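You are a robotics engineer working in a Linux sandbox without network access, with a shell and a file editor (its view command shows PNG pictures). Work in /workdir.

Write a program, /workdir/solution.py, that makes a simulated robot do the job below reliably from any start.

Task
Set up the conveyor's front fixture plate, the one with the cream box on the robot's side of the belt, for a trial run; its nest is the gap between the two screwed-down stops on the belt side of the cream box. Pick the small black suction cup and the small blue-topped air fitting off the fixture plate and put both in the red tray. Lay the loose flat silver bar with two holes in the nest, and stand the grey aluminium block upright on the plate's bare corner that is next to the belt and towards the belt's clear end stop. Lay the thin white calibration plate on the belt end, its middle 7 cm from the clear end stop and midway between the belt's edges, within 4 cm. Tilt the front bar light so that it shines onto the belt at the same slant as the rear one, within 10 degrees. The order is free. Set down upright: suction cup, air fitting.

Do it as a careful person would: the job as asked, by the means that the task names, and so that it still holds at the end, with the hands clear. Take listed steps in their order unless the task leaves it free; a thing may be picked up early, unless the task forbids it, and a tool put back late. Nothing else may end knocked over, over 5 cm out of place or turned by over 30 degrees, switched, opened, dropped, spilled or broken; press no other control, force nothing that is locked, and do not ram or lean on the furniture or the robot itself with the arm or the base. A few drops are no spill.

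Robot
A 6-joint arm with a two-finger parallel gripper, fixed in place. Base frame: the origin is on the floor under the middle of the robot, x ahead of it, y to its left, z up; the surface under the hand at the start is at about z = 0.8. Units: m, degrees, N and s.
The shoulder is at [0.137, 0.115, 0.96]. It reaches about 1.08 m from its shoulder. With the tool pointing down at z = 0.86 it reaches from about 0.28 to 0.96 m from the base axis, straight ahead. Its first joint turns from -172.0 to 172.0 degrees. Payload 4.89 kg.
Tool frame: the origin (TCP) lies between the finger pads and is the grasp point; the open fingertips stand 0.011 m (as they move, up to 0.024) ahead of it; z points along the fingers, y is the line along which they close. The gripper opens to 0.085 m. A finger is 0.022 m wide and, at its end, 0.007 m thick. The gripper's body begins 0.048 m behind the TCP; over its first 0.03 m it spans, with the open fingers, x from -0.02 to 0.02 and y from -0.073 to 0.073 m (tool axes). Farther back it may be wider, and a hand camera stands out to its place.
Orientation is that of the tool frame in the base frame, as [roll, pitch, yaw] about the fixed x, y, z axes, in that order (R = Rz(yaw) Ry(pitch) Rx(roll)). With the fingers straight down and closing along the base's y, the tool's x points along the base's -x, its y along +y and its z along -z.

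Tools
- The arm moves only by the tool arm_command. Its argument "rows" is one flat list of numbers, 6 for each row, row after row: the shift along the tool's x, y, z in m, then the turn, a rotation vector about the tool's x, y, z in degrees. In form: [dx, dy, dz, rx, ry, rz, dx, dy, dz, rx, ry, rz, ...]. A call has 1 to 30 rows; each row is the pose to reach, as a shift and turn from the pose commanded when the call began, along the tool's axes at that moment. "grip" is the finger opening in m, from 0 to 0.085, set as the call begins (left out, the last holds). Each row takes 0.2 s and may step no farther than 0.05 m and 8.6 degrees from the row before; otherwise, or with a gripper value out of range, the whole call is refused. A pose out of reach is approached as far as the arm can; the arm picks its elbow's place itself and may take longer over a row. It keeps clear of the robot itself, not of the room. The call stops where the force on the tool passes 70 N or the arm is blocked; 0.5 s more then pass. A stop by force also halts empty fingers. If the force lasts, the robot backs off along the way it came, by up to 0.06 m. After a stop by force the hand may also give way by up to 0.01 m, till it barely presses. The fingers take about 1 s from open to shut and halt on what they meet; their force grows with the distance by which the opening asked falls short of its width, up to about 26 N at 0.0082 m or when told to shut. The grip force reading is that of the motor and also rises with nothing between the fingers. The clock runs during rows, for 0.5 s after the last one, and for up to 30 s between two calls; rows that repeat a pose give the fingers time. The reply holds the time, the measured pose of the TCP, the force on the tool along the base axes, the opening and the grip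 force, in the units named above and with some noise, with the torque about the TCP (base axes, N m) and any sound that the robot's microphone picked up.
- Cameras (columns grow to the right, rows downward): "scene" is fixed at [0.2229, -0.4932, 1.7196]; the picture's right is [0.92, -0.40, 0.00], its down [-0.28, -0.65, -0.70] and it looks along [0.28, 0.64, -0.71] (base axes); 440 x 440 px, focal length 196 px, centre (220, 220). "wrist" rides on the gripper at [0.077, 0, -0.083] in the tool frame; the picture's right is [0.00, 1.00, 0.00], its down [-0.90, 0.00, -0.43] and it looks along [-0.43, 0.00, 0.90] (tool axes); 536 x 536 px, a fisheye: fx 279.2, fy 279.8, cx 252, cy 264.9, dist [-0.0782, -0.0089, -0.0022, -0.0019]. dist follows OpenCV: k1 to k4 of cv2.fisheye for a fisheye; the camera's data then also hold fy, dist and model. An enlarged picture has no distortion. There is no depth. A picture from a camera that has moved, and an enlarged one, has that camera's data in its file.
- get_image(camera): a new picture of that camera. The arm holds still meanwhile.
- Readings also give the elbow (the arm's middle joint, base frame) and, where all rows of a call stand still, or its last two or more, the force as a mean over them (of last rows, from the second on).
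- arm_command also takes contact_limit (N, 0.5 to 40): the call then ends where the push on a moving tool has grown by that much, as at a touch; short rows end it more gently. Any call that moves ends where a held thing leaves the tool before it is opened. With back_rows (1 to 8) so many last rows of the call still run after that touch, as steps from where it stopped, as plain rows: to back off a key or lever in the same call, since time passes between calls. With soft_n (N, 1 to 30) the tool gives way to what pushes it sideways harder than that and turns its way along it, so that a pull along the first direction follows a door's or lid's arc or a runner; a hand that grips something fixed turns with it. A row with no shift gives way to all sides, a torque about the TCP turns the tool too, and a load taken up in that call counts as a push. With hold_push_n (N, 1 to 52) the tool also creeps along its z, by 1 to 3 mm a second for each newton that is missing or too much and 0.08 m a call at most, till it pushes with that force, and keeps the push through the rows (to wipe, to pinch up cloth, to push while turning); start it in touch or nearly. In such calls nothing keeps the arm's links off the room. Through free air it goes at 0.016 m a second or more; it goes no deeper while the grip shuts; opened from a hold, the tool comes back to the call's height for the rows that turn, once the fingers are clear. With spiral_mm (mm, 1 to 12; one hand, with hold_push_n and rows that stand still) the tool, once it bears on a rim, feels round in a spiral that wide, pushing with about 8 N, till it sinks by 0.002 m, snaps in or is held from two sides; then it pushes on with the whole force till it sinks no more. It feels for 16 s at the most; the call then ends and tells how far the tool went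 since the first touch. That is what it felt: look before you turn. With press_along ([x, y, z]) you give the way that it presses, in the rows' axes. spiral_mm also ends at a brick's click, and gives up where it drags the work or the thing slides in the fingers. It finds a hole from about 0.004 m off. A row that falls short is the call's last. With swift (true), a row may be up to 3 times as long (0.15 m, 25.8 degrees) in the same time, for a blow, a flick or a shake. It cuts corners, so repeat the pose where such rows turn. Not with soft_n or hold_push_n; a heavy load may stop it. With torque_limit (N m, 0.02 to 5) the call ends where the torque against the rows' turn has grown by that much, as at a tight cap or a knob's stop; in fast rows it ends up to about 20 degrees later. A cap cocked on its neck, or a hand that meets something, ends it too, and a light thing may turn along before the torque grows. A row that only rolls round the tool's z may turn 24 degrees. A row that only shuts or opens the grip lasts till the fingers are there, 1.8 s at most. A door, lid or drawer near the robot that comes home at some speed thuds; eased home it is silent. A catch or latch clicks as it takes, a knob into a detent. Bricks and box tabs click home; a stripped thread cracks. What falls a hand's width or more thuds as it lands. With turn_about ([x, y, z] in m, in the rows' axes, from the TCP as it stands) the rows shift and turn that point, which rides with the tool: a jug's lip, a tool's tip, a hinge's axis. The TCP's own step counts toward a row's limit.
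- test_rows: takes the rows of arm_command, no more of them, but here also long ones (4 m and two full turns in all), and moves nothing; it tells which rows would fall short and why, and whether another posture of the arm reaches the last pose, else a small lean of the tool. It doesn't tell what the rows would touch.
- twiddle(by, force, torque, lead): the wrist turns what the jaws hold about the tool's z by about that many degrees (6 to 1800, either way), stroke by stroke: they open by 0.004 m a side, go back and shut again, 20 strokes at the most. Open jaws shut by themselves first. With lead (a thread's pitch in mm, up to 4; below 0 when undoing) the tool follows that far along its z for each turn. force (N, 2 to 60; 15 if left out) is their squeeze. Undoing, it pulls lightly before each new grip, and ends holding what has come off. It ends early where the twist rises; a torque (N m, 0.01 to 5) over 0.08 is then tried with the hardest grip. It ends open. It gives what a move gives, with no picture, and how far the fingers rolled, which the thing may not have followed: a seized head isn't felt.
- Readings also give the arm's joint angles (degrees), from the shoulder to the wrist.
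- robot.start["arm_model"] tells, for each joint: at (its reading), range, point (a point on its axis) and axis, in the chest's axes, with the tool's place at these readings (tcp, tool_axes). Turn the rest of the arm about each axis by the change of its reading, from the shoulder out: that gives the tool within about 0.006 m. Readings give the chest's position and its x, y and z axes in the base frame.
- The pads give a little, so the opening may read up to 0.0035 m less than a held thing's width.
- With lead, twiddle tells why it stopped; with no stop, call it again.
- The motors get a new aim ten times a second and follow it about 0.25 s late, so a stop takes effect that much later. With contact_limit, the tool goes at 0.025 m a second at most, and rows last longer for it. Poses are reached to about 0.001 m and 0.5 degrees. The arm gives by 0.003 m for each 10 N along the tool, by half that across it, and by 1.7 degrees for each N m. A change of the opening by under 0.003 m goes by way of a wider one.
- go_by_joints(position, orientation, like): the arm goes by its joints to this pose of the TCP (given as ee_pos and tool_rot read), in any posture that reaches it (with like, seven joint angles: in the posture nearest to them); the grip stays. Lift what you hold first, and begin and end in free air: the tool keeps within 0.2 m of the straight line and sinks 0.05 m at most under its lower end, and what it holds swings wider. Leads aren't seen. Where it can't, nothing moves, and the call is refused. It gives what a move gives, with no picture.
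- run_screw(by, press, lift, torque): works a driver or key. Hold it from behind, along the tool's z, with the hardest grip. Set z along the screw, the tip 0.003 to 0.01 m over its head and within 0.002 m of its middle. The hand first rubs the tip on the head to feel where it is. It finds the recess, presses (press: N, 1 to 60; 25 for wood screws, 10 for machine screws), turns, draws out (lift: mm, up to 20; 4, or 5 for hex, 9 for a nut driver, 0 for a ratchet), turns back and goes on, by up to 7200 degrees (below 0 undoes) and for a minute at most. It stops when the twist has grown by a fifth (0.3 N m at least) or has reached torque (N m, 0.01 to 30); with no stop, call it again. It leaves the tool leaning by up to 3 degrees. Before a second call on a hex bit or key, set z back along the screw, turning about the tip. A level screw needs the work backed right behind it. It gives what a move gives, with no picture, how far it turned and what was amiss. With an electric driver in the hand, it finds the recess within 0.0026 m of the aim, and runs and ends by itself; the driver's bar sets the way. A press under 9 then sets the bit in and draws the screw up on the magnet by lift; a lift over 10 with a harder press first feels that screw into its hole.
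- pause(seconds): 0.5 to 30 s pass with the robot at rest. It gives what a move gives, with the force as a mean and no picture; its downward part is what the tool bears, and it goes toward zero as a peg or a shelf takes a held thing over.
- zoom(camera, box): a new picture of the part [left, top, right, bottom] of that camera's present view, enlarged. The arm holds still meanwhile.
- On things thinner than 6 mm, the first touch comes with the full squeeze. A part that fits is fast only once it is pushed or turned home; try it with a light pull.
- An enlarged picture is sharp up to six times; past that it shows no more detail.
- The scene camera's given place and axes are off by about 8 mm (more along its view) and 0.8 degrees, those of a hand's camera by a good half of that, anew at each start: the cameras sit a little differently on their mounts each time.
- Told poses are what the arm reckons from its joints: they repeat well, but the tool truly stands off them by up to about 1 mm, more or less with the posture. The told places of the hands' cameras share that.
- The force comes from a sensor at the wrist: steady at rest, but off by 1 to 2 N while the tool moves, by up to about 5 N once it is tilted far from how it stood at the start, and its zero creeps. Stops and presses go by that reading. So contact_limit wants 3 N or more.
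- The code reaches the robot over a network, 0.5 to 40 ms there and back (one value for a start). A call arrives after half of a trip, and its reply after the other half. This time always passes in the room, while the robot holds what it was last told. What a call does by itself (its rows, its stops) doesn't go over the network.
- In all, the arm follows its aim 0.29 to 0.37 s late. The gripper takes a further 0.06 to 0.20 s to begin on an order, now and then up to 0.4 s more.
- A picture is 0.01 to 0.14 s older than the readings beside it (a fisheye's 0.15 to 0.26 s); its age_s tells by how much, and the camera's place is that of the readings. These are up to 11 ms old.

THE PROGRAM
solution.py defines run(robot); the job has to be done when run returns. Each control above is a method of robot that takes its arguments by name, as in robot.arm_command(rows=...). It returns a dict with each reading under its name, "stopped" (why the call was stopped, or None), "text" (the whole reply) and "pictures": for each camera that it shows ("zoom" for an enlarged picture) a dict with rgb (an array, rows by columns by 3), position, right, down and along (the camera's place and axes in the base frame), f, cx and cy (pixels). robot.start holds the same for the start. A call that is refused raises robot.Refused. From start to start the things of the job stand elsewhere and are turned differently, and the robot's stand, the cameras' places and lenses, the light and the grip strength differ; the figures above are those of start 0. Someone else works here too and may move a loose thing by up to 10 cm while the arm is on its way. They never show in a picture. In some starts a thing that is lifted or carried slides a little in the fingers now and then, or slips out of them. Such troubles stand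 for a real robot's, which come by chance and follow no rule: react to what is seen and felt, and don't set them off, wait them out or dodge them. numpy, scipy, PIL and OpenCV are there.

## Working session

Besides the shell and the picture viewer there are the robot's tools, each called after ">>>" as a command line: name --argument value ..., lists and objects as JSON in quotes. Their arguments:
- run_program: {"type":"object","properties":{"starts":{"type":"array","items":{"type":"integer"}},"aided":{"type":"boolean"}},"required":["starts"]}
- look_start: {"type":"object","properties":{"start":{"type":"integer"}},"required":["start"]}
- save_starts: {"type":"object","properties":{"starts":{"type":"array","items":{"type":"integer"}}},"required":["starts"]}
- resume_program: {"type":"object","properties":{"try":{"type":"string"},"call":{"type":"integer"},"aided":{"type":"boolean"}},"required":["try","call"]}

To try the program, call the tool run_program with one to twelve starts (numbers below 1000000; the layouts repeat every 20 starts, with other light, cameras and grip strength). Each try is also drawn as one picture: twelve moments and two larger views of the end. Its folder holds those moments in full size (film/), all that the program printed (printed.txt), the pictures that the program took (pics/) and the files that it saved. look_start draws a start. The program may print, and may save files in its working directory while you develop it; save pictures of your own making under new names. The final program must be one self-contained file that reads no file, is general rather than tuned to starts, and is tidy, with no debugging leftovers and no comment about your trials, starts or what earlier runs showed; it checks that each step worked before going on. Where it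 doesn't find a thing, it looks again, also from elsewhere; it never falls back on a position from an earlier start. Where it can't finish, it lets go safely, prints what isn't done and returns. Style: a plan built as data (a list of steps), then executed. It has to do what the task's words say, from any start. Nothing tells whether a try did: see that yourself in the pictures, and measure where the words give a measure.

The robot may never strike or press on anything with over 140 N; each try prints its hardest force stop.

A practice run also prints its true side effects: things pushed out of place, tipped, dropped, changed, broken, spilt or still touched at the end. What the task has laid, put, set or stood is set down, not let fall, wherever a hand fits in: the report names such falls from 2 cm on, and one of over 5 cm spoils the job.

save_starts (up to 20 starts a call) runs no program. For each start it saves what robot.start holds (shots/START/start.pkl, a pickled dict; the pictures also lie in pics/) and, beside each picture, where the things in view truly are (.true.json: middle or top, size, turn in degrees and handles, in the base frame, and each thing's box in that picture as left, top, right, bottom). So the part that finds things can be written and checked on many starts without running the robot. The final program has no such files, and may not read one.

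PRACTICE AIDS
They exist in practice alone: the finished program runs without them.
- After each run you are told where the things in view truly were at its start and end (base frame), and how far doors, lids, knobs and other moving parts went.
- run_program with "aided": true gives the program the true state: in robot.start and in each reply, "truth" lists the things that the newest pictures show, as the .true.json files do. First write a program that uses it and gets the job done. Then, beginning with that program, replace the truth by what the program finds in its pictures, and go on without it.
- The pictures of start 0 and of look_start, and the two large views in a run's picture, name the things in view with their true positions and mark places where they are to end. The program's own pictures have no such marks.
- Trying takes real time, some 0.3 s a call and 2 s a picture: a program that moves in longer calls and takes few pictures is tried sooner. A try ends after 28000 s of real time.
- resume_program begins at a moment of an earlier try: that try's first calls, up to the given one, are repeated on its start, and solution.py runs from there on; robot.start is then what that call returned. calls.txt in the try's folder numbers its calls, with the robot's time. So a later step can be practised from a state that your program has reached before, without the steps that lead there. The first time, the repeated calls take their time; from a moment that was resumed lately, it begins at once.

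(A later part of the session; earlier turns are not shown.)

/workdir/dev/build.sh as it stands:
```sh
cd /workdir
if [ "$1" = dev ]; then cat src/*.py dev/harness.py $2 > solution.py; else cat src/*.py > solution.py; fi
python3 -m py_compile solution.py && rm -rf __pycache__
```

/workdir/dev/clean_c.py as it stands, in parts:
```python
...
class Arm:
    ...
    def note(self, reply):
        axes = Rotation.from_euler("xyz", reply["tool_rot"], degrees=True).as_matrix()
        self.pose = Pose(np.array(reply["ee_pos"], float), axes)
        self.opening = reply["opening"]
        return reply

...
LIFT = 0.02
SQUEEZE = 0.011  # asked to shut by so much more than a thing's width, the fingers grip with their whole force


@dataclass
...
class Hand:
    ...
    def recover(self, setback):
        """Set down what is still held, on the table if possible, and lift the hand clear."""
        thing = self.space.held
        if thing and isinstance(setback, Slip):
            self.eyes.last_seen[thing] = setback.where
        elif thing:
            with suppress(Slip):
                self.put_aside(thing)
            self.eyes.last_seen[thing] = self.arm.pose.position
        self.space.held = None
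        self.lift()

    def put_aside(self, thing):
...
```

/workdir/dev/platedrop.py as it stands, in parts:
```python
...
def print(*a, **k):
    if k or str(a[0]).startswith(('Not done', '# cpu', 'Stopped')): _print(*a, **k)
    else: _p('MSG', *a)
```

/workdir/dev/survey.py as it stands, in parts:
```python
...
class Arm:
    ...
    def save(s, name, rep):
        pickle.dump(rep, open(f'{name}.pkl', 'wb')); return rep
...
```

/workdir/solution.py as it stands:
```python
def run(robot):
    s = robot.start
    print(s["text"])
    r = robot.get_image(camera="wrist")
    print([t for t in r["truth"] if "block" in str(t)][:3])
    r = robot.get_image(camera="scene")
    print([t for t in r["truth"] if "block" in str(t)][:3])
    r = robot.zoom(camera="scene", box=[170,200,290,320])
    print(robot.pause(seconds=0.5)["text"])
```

```bash
cd /workdir && cat src/60_looking.py
```

```text
# ---------------------------------------------------------------- getting about

TRAVEL_ROOM = 0.02
LANES = (-0.1355, 0.05)  # between these values of the station's y, things are carried across the fixture plate


class Workspace:
    """The arm at the station, with what is known of the things there."""

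    def __init__(self, robot):
        self.arm = Arm(robot)
        self.station, self.belt_end = None, None
        self.places = {}
        self.held, self.in_hand = None, None

    def obstacles(self, but=None):
        return ([Box(self.station, *part) for part in FIXED_PARTS]
                + [box for thing, pose in self.places.items() if thing is not but for box in thing.solids(pose)])

    def level_under(self, points, but=None):
        """The height of the surface under each point, or of the top of what it lies in."""
        level = np.zeros(points.shape[:-1])
        for box in self.obstacles(but):
            if is_upright(box.frame) and box.frame.position[2] + box.low[2] < points[..., 2].max() + 0.02:
                top = box.frame.position[2] + box.high[2]
                level = np.maximum(level, top * (np.maximum(*box.beyond(points)[:2]) < 0))
        return level

    def over_table(self, pose):
        x, _, z = self.station.inner(pose.position)
        return x < -0.2 or z < -0.1

    def arm_fits(self, tool, boxes):
        links = self.arm.links(tool)
        return links is not None and clearance(links, boxes, 0.1).min() > LINK_RADIUS

    def open_spots(self, thing, xs, ys):
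        """Points of the table on this grid of the station, by how free they are and how near to the first."""
        spots = self.station.outer([[x, y, TABLE_TOP] for x in xs for y in ys])
        others = [other.box(pose) for other, pose in self.places.items() if other is not thing]
        worth = clearance(spots, others, thing.radius + 0.05) - 0.2 * np.linalg.norm(spots - spots[0], axis=1)
        return spots[np.argsort(-worth)]

    def passable(self, stations):
        """Whether the arm and what it holds have room on the way through these poses."""
        points = np.vstack([finger_points(self.arm.opening, 0.012), hand_points(self.arm.opening)])
        if self.held:
            points = np.vstack([points, self.in_hand.outer(self.held.points) + self.held.sag * UP])
        poses = stations[:1] + [pose for ends in zip(stations, stations[1:]) for pose in way(*ends, 0.02, 8.0, False)]
        boxes = self.obstacles()
        rooms = clearance(np.array([pose.outer(points) for pose in poses]), boxes, TRAVEL_ROOM).min(axis=1)
        for pose, room in zip(poses[1:], rooms[1:]):
            near_ends = [min(rooms[end], TRAVEL_ROOM / 2) + 0.2 * level_distance(pose.position, poses[end].position)
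                         for end in (0, -1)]
            if room < min(TRAVEL_ROOM, *near_ends) - 0.003:
                return False
        return rooms[-1] > 0.0 and all(self.arm_fits(pose, boxes) for pose in poses[:1:-2])

    def legs(self, start, end):
        """Stations of the lowest free way up, across and down to the end; None if there is none."""
        climbs_across = (level_distance(start.position, end.position) > 0.1
                         and abs(start.position[2] - end.position[2]) > 0.05)
        if not (self.held and climbs_across) and self.passable([start, end]):
            return [end]
        lowest = max(start.position[2], end.position[2])
        for height in lowest + np.array([0.0, 0.015, 0.03, 0.045, 0.06, 0.09, 0.13, 0.18]):
            raised = [self.arm.within_reach(Pose(at_height(pose.position, height), pose.axes))
                      for pose in (start, end) if pose.position[2] < height - 0.005]
            if all(raised) and self.passable([start, *raised, end]):
                return [*raised, end]
        return None

    def carry_height(self, spot):
        """Low over the table, but clear of the things round that spot even if they have been moved."""
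        near = [thing for thing, pose in self.places.items() if np.linalg.norm(pose.position - spot) < 0.25]
        return max([TRAVEL_ROOM] + [thing.size[2] + 0.006 for thing in near]) + self.held.sag

    def detours(self, start, end):
        """Poses to go by, the best first. A held thing changes level over a free spot of the table."""
        if self.held and self.over_table(start) != self.over_table(end):
            upper, order = (end, 1) if self.over_table(start) else (start, -1)
            hanging = upper.position - self.held.foot(upper @ self.in_hand)
            y = self.station.inner(upper.position)[1]
            lane = np.clip(y, *LANES)
            crossing = [Pose(self.station.outer([-0.27, lane, 0.033]) + hanging, upper.axes),
                        upper.shifted((lane - y) * self.station.axes[:, 1])] if abs(lane - y) > 0.01 else []
            for spot in self.open_spots(self.held, (-0.27, -0.3, -0.34), lane + np.array([0, 3, -3, 6, -6]) / 100)[:5]:
                yield [Pose(spot + self.carry_height(spot) * UP + hanging, upper.axes), *crossing][::order]
        yield []
        out, back = (pose.shifted(self.station.axes @ [-0.11, 0.0, 0.01]) for pose in (start, end))
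        middle = self.station @ Pose(np.array([-0.32, 0.05, -0.08]), attitude())
        yield from ([back], [out], [middle], [middle, back], [out, middle], [out, middle, back])

    def route(self, start, end):
        for detour in self.detours(start, end):
            stations = []
            for ends in zip([start, *detour], [*detour, end]):
                legs = self.legs(*ends)
                if legs is None:
                    break
                stations += legs
            else:
                return stations
        return None

    def try_travel(self, target):
        """Go to a pose in free air, round whatever lies between; tells whether there was a way."""
        stations = target and self.route(self.arm.pose, target)
        if stations:
            self.arm.move(*stations)
        return bool(stations)

    def travel(self, target):
        if not self.try_travel(target):
            raise Setback("there is no free way to a place")


# ---------------------------------------------------------------- looking

STATION_LOOKOUTS = [(0.70, -5.0, 15.0), (0.68, -25.0, 10.0), (0.68, 18.0, 10.0), (0.55, 0.0, 0.0), (0.70, 0.0, 35.0)]
CALIBRATION_VIEWS = [(0, 0, 0.2), (-90, 0, 0.2), (-90, 30, 0.19), (0, 35, 0.22), (90, 30, 0.19), (90, 0, 0.2)]
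ON_STATION, ON_TABLE = (0.0, LID_TOP, BELT_TOP), (TABLE_TOP,)
LOOKOUTS = [  # x, y and height of the camera, the hand's yaw, the levels in view
    (-0.005, -0.06, 0.23, 0, ON_STATION), (0.0, 0.08, 0.24, -70, ON_STATION), (-0.08, -0.11, 0.23, 50, ON_STATION),
    (0.11, -0.14, 0.22, -80, ON_STATION), (-0.37, -0.08, 0.33, 0, ON_TABLE), (-0.37, 0.22, 0.36, 0, ON_TABLE),
    (-0.29, 0.05, 0.3, -80, ON_TABLE), (-0.29, -0.17, 0.3, -90, ON_TABLE), (-0.27, 0.28, 0.3, -60, ON_TABLE),
    (-0.38, -0.28, 0.36, 20, ON_TABLE), (-0.35, 0.48, 0.38, 20, ON_TABLE), (-0.42, -0.02, 0.28, 40, ON_TABLE),
    (-0.1, -0.33, 0.38, -30, ON_TABLE), (-0.4, -0.52, 0.38, -30, ON_TABLE)]
SLANTS = [(2, 0), (17, 19), (17, -19), (-16, 0), (0, 22), (0, -22), (24, 0), (20, 38), (20, -38)]
SURE = {2: 0.76, 3: 0.65, 4: 0.58}  # the score at which so many close views confirm a thing
BARE_TABLE = 0.1  # so much less will do on the table, where nothing else looks alike


class Eyes:
    """Finds the station and the things with the hand camera."""

    def __init__(self, robot, space):
        self.space, self.arm = space, space.arm
        self.camera = Camera(robot, self.arm)
        self.last_seen = {}

    def viewpoint(self, target, height, axes, ahead=0.0, aside=0.0):
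        return self.arm.within_reach(self.camera.stand(target, height, axes, ahead, aside), target)

    def find_station(self):
        """Find the station by its cream box and learn how the hand camera sits on its mount."""
        for radius, bearing, lean in STATION_LOOKOUTS:
            self.arm.move(Pose(turn(UP, bearing) @ [radius, 0.0, 1.3], attitude(bearing, lean)))
            picture = self.camera.wide()
            screws = find_lid_screws(picture, at_height(self.arm.pose.position, 0.8 - TABLE_TOP + LID_TOP), 0.3, 0.0008)
            if screws is None:
                continue
            station = fit_station([(picture, screws)])[0]
            lid, sightings = station.outer(LID_SCREWS.mean(axis=0)), []
            for pose in filter(None, (self.viewpoint(lid, height, attitude(station.yaw + yaw, lean), 8.0)
                                      for yaw, lean, height in CALIBRATION_VIEWS)):
                self.arm.move(pose)
                picture = self.camera.close_up(lid, 0.08)
                screws = find_lid_screws(picture, lid, 0.095, 0.00025)
                if screws is not None:
                    sightings.append((picture, screws))
            if len(sightings) >= len(CALIBRATION_VIEWS) - 2:
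                self.space.station, self.camera.error = fit_station(sightings)
                return
        raise Setback("the fixture plate's cream box is not to be seen")

    def find_belt_end(self):
        station = self.space.station
        end = station.outer([BELT_MIDDLE, END_STOP + 0.04, BELT_TOP])
        for yaw, lean, height in ((0.0, 25.0, 0.24), (-30.0, 15.0, 0.22), (20.0, 35.0, 0.24)):
            if self.space.try_travel(self.viewpoint(end, height, attitude(station.yaw + yaw, lean), 5.0)):
                self.space.belt_end = fit_belt_end(self.camera.close_up(end, 0.12), station)
                if self.space.belt_end is not None:
                    return
        raise Setback("the belt's end is not to be seen")

    def sightings(self, thing, view, level):
        """Scored poses of what looks like the thing on a surface about that high, the likeliest first."""
        grid = view.points[::8, ::8] * [1, 1, 0] + level * UP
        allowed = ndimage.maximum_filter(np.abs(self.space.level_under(grid, thing) - level) < 0.01, 5)
        allowed = np.kron(allowed, np.ones((8, 8)))[:len(view.seen), :len(view.seen)]
        found = []
        for pose in thing.guesses(view, level, allowed):
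            rise, middle = self.space.level_under(thing.foot(pose), thing) - level, thing.middle(pose)
            if thing is TRAY:
                found.append(thing.fit([view], pose))
            elif abs(rise) < 0.01:
                found.append(thing.fit([view], pose.shifted(view.along_rays(middle, middle[2] + rise) - middle)))
        return sorted((entry for entry in found if entry[0] > 0.35), key=first_of, reverse=True)

    def close_view(self, thing, foot):
        return thing.view(self.camera.close_up(foot + min(thing.size) / 2 * UP, thing.radius + 0.025), foot, 0.015)

    def hidden(self, thing, pose, eye):
        """The share of the thing that other things hide from that point."""
        corners = pose.outer(thing.points[::len(thing.points) // 12]) + 0.003 * UP
        rays = corners + np.linspace(0.03, 1.0, 40)[:, None, None] * (eye - corners)
        return 0.0 if thing is TRAY else (clearance(rays, self.space.obstacles(thing), 0.01).min(axis=0) < 0.0).mean()

    def viewpoints(self, thing, pose):
        """Tool poses with a clear sight of the thing, the handiest first; with their directions from it."""
        foot, boxes = thing.foot(pose), self.space.obstacles(thing)
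        height = 0.175 + (0.0 if thing.radius < 0.03 else 0.7 * thing.radius)
        options = []
        for turning, lean, (rank, slant) in itertools.product((0, -50, 50, -100, 100), (0, 22), enumerate(SLANTS)):
            axes = attitude(heading(foot) - 10.0 + turning, lean)
            eye = self.camera.stand(foot, height, axes, *slant).outer(self.camera.mount.position)
            options.append((rank + abs(turning) / 8 + lean / 3 + 200 * self.hidden(thing, pose, eye), axes, slant))
        for _, axes, slant in sorted(options, key=first_of):
            tool = self.viewpoint(foot, height, axes, *slant)
            if tool and clearance(tool.outer(hand_points(FULL_OPENING)), boxes, 0.1).min() > TRAVEL_ROOM \
                    and self.space.arm_fits(tool, boxes):
                yield tool, unit(tool.outer(self.camera.mount.position) - foot)

    def inspect(self, thing, guess):
        """The thing's pose if close looks from several directions agree that it is about there."""
        foot, views, directions, poses = thing.foot(guess), [], [], [guess]
        for tool, direction in itertools.islice(self.viewpoints(thing, guess), 20):
            if any(direction @ other > np.cos(np.radians(16.0)) for other in directions) \
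                    or not self.space.try_travel(tool):
                continue
            directions.append(direction)
            views.append(self.close_view(thing, foot))
            poses += [pose for _, pose in self.sightings(thing, views[-1], foot[2])[:3]]
            if len(views) in SURE:
                score, pose = max((thing.fit(views, pose) for pose in poses), key=first_of)
                if score > SURE[len(views)] - BARE_TABLE * (len(views) > 2 and self.space.over_table(pose)):
                    return pose
                if score < 0.35 or len(views) == max(SURE):
                    break
        return None

    def moved(self, thing):
        """Whether a look from here shows that the thing is no longer where it was last seen."""
        pose = self.space.places[thing]
        foot = thing.foot(pose)
        if self.hidden(thing, pose, self.arm.pose.outer(self.camera.mount.position)) > 0.05:
            return False
        view = thing.view(self.camera.wide(), foot, 0.015) if thing is TRAY else self.close_view(thing, foot)
        score, seen = thing.fit([view], pose)
        return score < 0.45 or level_distance(thing.foot(seen), foot) > 0.003 + 0.05 * thing.radius

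    def stand_back(self):
        """Go where the hand is clear of everything and has the belt end, the fixture and the tray in view."""
        below = self.space.station.outer([-0.05, 0.1, 0.0])
        self.space.travel(self.viewpoint(below, 0.36, attitude(-135.0)))

    def still_stands(self, thing):
        """Whether a look from afar shows the thing upright where it was last seen."""
        foot = thing.foot(self.space.places[thing])
        return any(score > 0.45 and is_upright(pose) and level_distance(pose.position, foot) < 0.006
                   for score, pose in self.sightings(thing, self.close_view(thing, foot), foot[2]))

    def search(self, things, near):
        """Look round from one lookout after another, the nearest first, until all these things are found."""
        station, missing = self.space.station, list(things)
        near = at_height(near, self.space.level_under(near))
        lookouts = [(station.outer([x, y, levels[0]]), height, yaw, levels) for x, y, height, yaw, levels in LOOKOUTS]
        for below, height, yaw, levels in sorted(lookouts, key=lambda lookout: np.linalg.norm(lookout[0] - near)):
            if not self.space.try_travel(self.viewpoint(below, height, attitude(yaw))):
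                continue
            picture, leads = self.camera.wide(), []
            for thing, level in itertools.product(missing, station.position[2] + np.array(levels)):
                view = thing.view(picture, at_height(below, level), 0.8 * height)
                for _, guess in self.sightings(thing, view, level)[:3]:
                    foot = thing.foot(guess)
                    closer = self.sightings(thing, self.close_view(thing, foot), foot[2])[:1]
                    leads += [(score, pose, thing) for score, pose in closer]
                    if any(score > 0.85 for score, _ in closer):
                        break
            for score, guess, thing in sorted(leads, key=first_of, reverse=True):
                pose = thing in missing and score > 0.5 and self.inspect(thing, guess)
                if pose:
                    self.space.places[thing] = pose
                    missing.remove(thing)
            if not missing:
                return
        raise DeadEnd("not to be seen: " + ", ".join(thing.name for thing in missing))

    def find(self, thing):
        """The thing's pose from a fresh look, wherever it has got to."""
        places = self.space.places
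        if thing in places:
            self.last_seen[thing] = places[thing].position
            places[thing] = self.inspect(thing, places[thing])
            if places[thing] is None:
                del places[thing]
        near = self.last_seen.get(thing, self.arm.pose.position)
        if thing not in places:
            self.search([thing], near)
        places[thing] = thing.fallen_from(places[thing], near)
        return places[thing]
```

```bash
cd /workdir && sh dev/build.sh && cmp solution.py dev/clean_c.py && echo restored; cat src/00_about.py src/70_plan.py; python3 - <<'E'
import glob
from PIL import Image, ImageDraw
runs=[155,156,157,158,159,160,161,162,171,184,191,199]
W=260
m=Image.new('RGB',(W*6,W*2))
for i,r in enumerate(runs):
    pics=sorted(glob.glob(f'runs/033_start{r}/pics/*_zoom.png'))
    im=Image.open(pics[-5]).convert('RGB').resize((W,W)); ImageDraw.Draw(im).text((4,4),str(r),fill='blue')
    m.paste(im,(W*(i%6),W*(i//6)))
m.save('v/trays.png')
E
```

```text
restored
"""Sets up the conveyor's front fixture plate for a trial run.

The hand camera finds the station by the cream box's screws, and each loose thing by fitting its shape to close
views from several directions. The job is the list of steps in PLAN. Each step is checked by a fresh look and is
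tried again if need be: a thing that was moved or has slipped is searched for, and one that has fallen over is
first stood up on the table. At the end the hand stands back and looks over the whole job; what has been disturbed
meanwhile is done again. Units are metres and degrees.
"""
# ---------------------------------------------------------------- places and steps


class Place:
    """Where a thing belongs; one that is part of the station needs no look of its own."""
    height = LIFT  # from which a thing is lowered onto it

    def locate(self, eyes):
        pass

    def moved(self, eyes):
        return False


class InTray(Place):
    height = TRAY.size[2] + 0.008

    def locate(self, eyes):
        eyes.find(TRAY)

    def moved(self, eyes):
        return eyes.moved(TRAY)

    def goals(self, space, thing):
        spots = space.places[TRAY].outer([[x, y, TRAY.FLOOR] for y in (0.0, -0.02, 0.02) for x in (-0.03, 0.03)])
        others = [other.box(pose) for other, pose in space.places.items() if other not in (thing, TRAY)]
        worth = clearance(spots, others, 0.04) + 0.01 * np.hypot(*spots.T[:2]) - 0.002 * (np.arange(6) > 1)
        return [Pose(spot, turn(UP, yaw)) for spot in spots[np.argsort(-worth)[:2]] for yaw in range(0, 360, 20)]

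    def holds(self, space, pose):
        return (np.abs(space.places[TRAY].inner(pose.position)) < np.array(TRAY.size) / 2 - [0.015, 0.015, 0.0]).all()


@dataclass
class OnFixture(Place):
    point: np.ndarray
    leeway: tuple
    yaws: tuple

    def goals(self, space, thing):
        return [space.station @ Pose(self.point, turn(UP, yaw)) for yaw in self.yaws]

    def holds(self, space, pose):
        return (np.abs(space.station.inner(pose.position) - self.point) < self.leeway).all()


@dataclass
class OnBeltEnd(Place):
    from_stop: float
    leeway: float

    def locate(self, eyes):
        if eyes.space.belt_end is None:
            eyes.find_belt_end()

    def point(self, space):
        return space.belt_end + self.from_stop * space.station.axes[:, 1]

    def goals(self, space, thing):
        return [Pose(self.point(space), turn(UP, space.station.yaw + yaw)) for yaw in (90, 270)]

    def holds(self, space, pose):
        return np.linalg.norm(pose.position - self.point(space)) < self.leeway


@dataclass
class Transfer:
    words: str
    thing: Thing
    place: Place
    perch: Thing = None  # what a thin thing is rested on for a firmer hold

    def do(self, hand):
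        hand.bring(self.thing, self.place, self.perch)

    def done(self, eyes):
        self.place.locate(eyes)
        pose = eyes.find(self.thing)
        return is_upright(pose) and self.place.holds(eyes.space, pose)

    def disturbed(self, eyes):
        return self.thing not in eyes.space.places or not eyes.still_stands(self.thing)


@dataclass
class MatchLights:
    words: str
    leeway: float

    def measure(self, eyes):
        """Slant and pivot of the front and the rear light."""
        station, front, rear = eyes.space.station, [], []
        for x, z, lean in ((0.03, 0.215, 45.0), (-0.01, 0.165, 56.0), (0.01, 0.19, 50.0), (-0.03, 0.145, 60.0)):
            lookout = station @ Pose(np.array([x, FRONT_PIVOT[1], z]), attitude(0, lean))
            eyes.space.travel(eyes.arm.within_reach(lookout))
            front.append(eyes.camera.close_up(station.outer(FRONT_PIVOT), 0.065))
            rear.append(eyes.camera.close_up(station.outer(REAR_PIVOT), 0.065))
            if len(front) > 1:
                fits = fit_light(front[-2:], station, FRONT_PIVOT), fit_light(rear[-2:], station, REAR_PIVOT)
                if all(fits):
                    return fits
        raise Setback("a bar light is not to be seen")

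    def do(self, hand):
        arm, station = hand.arm, hand.space.station
        (slant, pivot), (wanted, _) = self.measure(hand.eyes)
        along = station.axes[:, 1]
        pivot = pivot - 0.06 * along

        def hold(angle, back=0.0):
            axes = turn(-along, angle) @ attitude(station.yaw + 90.0)
            return Pose(pivot - (0.01 + back) * axes[:, 2], axes)

        first = next((angle for angle in np.arange(slant, 80.0) if arm.reaches(hold(angle))), None)
        if first is None:
            raise Setback("the front light is out of reach")
        arm.grip(0.06)
        hand.space.travel(arm.within_reach(hold(first, 0.065), pivot))
        if arm.feel(hold(first), 0.005, 4.0):
            raise Setback("a finger met something on the way to the front light")
        arm.grip(0.0)
        try:
            if abs(arm.opening - LIGHT_WIDTH) > 0.007:
                raise Setback("the fingers missed the front light")
            angles = np.linspace(first, wanted, int(abs(wanted - first) / 2.5) + 2)
            arm.follow([hold(angle) for angle in angles] + [hold(wanted)] * 2)
        finally:
            arm.grip(0.06)
        arm.move(arm.within_reach(hold(wanted, 0.08), pivot), step=0.02)

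    def done(self, eyes):
        (slant, _), (wanted, _) = self.measure(eyes)
        return abs(slant - wanted) <= self.leeway

    def disturbed(self, eyes):
        """The lights are not loose; they stay as they are set."""
        return False


PLAN = [
    Transfer("stand the suction cup in the red tray", CUP, InTray()),
    Transfer("stand the air fitting in the red tray", FITTING, InTray()),
    Transfer("lay the calibration plate on the belt end", PLATE, OnBeltEnd(0.07, 0.022), perch=BAR),
    Transfer("lay the silver bar in the nest", BAR, OnFixture(NEST, (0.012, 0.03, 0.005), (0, 180))),
    Transfer("stand the aluminium block on the bare corner", BLOCK,
             OnFixture(BARE_CORNER, (0.014, 0.014, 0.005), (0, 90, 180, 270))),
    MatchLights("tilt the front bar light to the rear one's slant", 5.0),
]
ROUNDS, TRIES = 4, 8


def survey(eyes):
    """Find the station and see where the loose things are, so that the arm keeps clear of them."""
    eyes.find_station()
    for things, near in (([CUP, FITTING], (0.0, -0.06, 0.0)), ([BAR, BLOCK, PLATE, TRAY], (-0.4, 0.1, TABLE_TOP))):
        try:
            eyes.search(things, eyes.space.station.outer(near))
        except Setback as setback:
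            print(f"While looking round: {setback}.")


def carry_out(step, hand, troubles):
    """Try the step until a close look shows that it is done; tells whether it came to that."""
    for _ in range(TRIES):
        try:
            step.do(hand)
            if step.done(hand.eyes):
                return True
            print(f"To {step.words}: not right yet.")
        except troubles as setback:
            print(f"To {step.words}: {setback}.")
            with suppress(*troubles):
                hand.recover(setback)
            if isinstance(setback, DeadEnd):
                break
    return False


def confirmed(step, eyes, troubles):
    with suppress(*troubles):
        return step.done(eyes)
    return False


def run(robot):
    space = Workspace(robot)
    eyes = Eyes(robot, space)
    hand = Hand(space, eyes)
    troubles, remaining = (Setback, robot.Refused), PLAN
    try:
        survey(eyes)
        for _ in range(ROUNDS):
            remaining = [step for step in remaining if not carry_out(step, hand, troubles)]
            eyes.stand_back()
            doubtful = [step for step in PLAN if step in remaining or step.disturbed(eyes)]
            if not doubtful:
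                break
            remaining = [step for step in doubtful if not confirmed(step, eyes, troubles)]
        eyes.stand_back()
    except troubles as setback:
        print(f"Stopped: {setback}.")
    for step in remaining:
        print(f"Not done: {step.words}.")
```

View /workdir/v/trays.png

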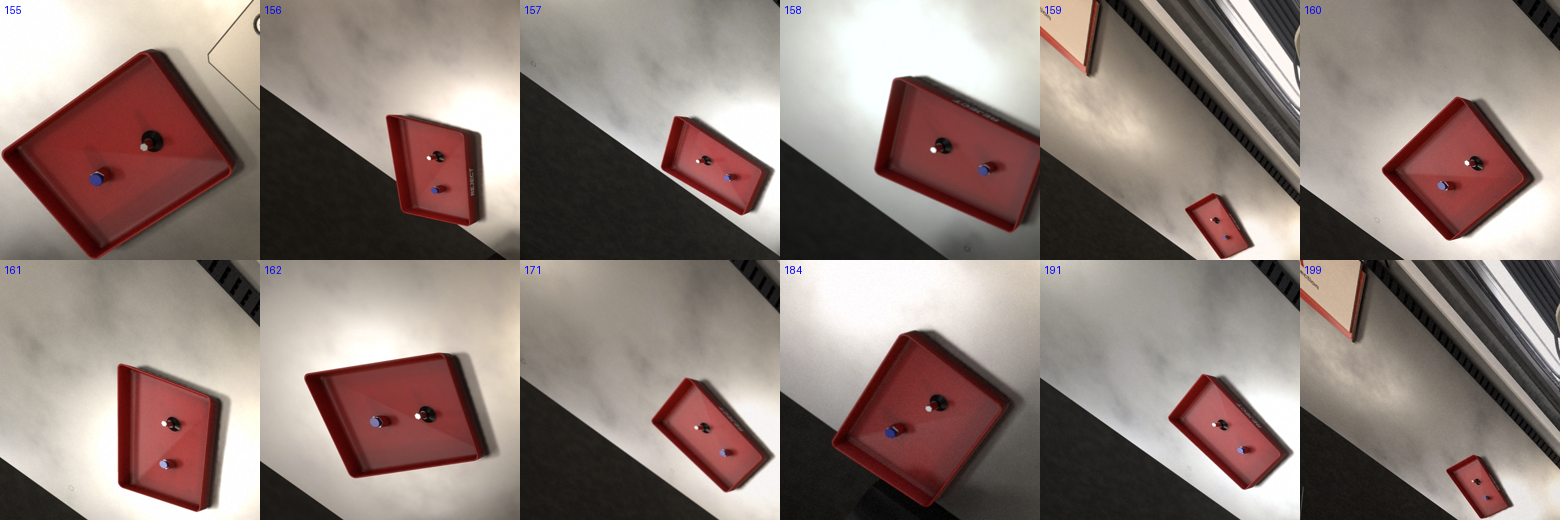

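```bash
cd /workdir && python3 - <<'E'
def sub(path, old, new):
    s=open(path).read(); assert s.count(old)==1,(path,old); open(path,'w').write(s.replace(old,new))
sub('src/20_arm.py','        self.opening = reply["opening"]\n','        self.opening, self.grip_force = reply["opening"], reply["gripper_force"]\n')
sub('src/65_handling.py',"the fingers grip with their whole force\n","the fingers grip with their whole force\nSLACK_GRIP = 2.0  # with less force than this the fingers hold nothing, however far apart they have halted\n")
sub('src/65_handling.py',"""            with suppress(Slip):
                self.put_aside(thing)
""","""            if self.arm.grip_force > SLACK_GRIP:
                with suppress(Slip):
                    self.put_aside(thing)
""")
E
sh dev/build.sh && diff solution.py dev/clean_c.py; python3 -m py_compile solution.py && cp solution.py dev/clean_d.py; python3 - <<'E'
import pickle
s=pickle.load(open('/workdir/shots/0/start.pkl','rb')); print(s['gripper_force'])
E
```

```text
278c278
<         self.opening, self.grip_force = reply["opening"], reply["gripper_force"]
---
>         self.opening = reply["opening"]
1292d1291
< SLACK_GRIP = 2.0  # with less force than this the fingers hold nothing, however far apart they have halted
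1548,1550c1547,1548
<             if self.arm.grip_force > SLACK_GRIP:
<                 with suppress(Slip):
<                     self.put_aside(thing)
---
>             with suppress(Slip):
>                 self.put_aside(thing)
0.0
```

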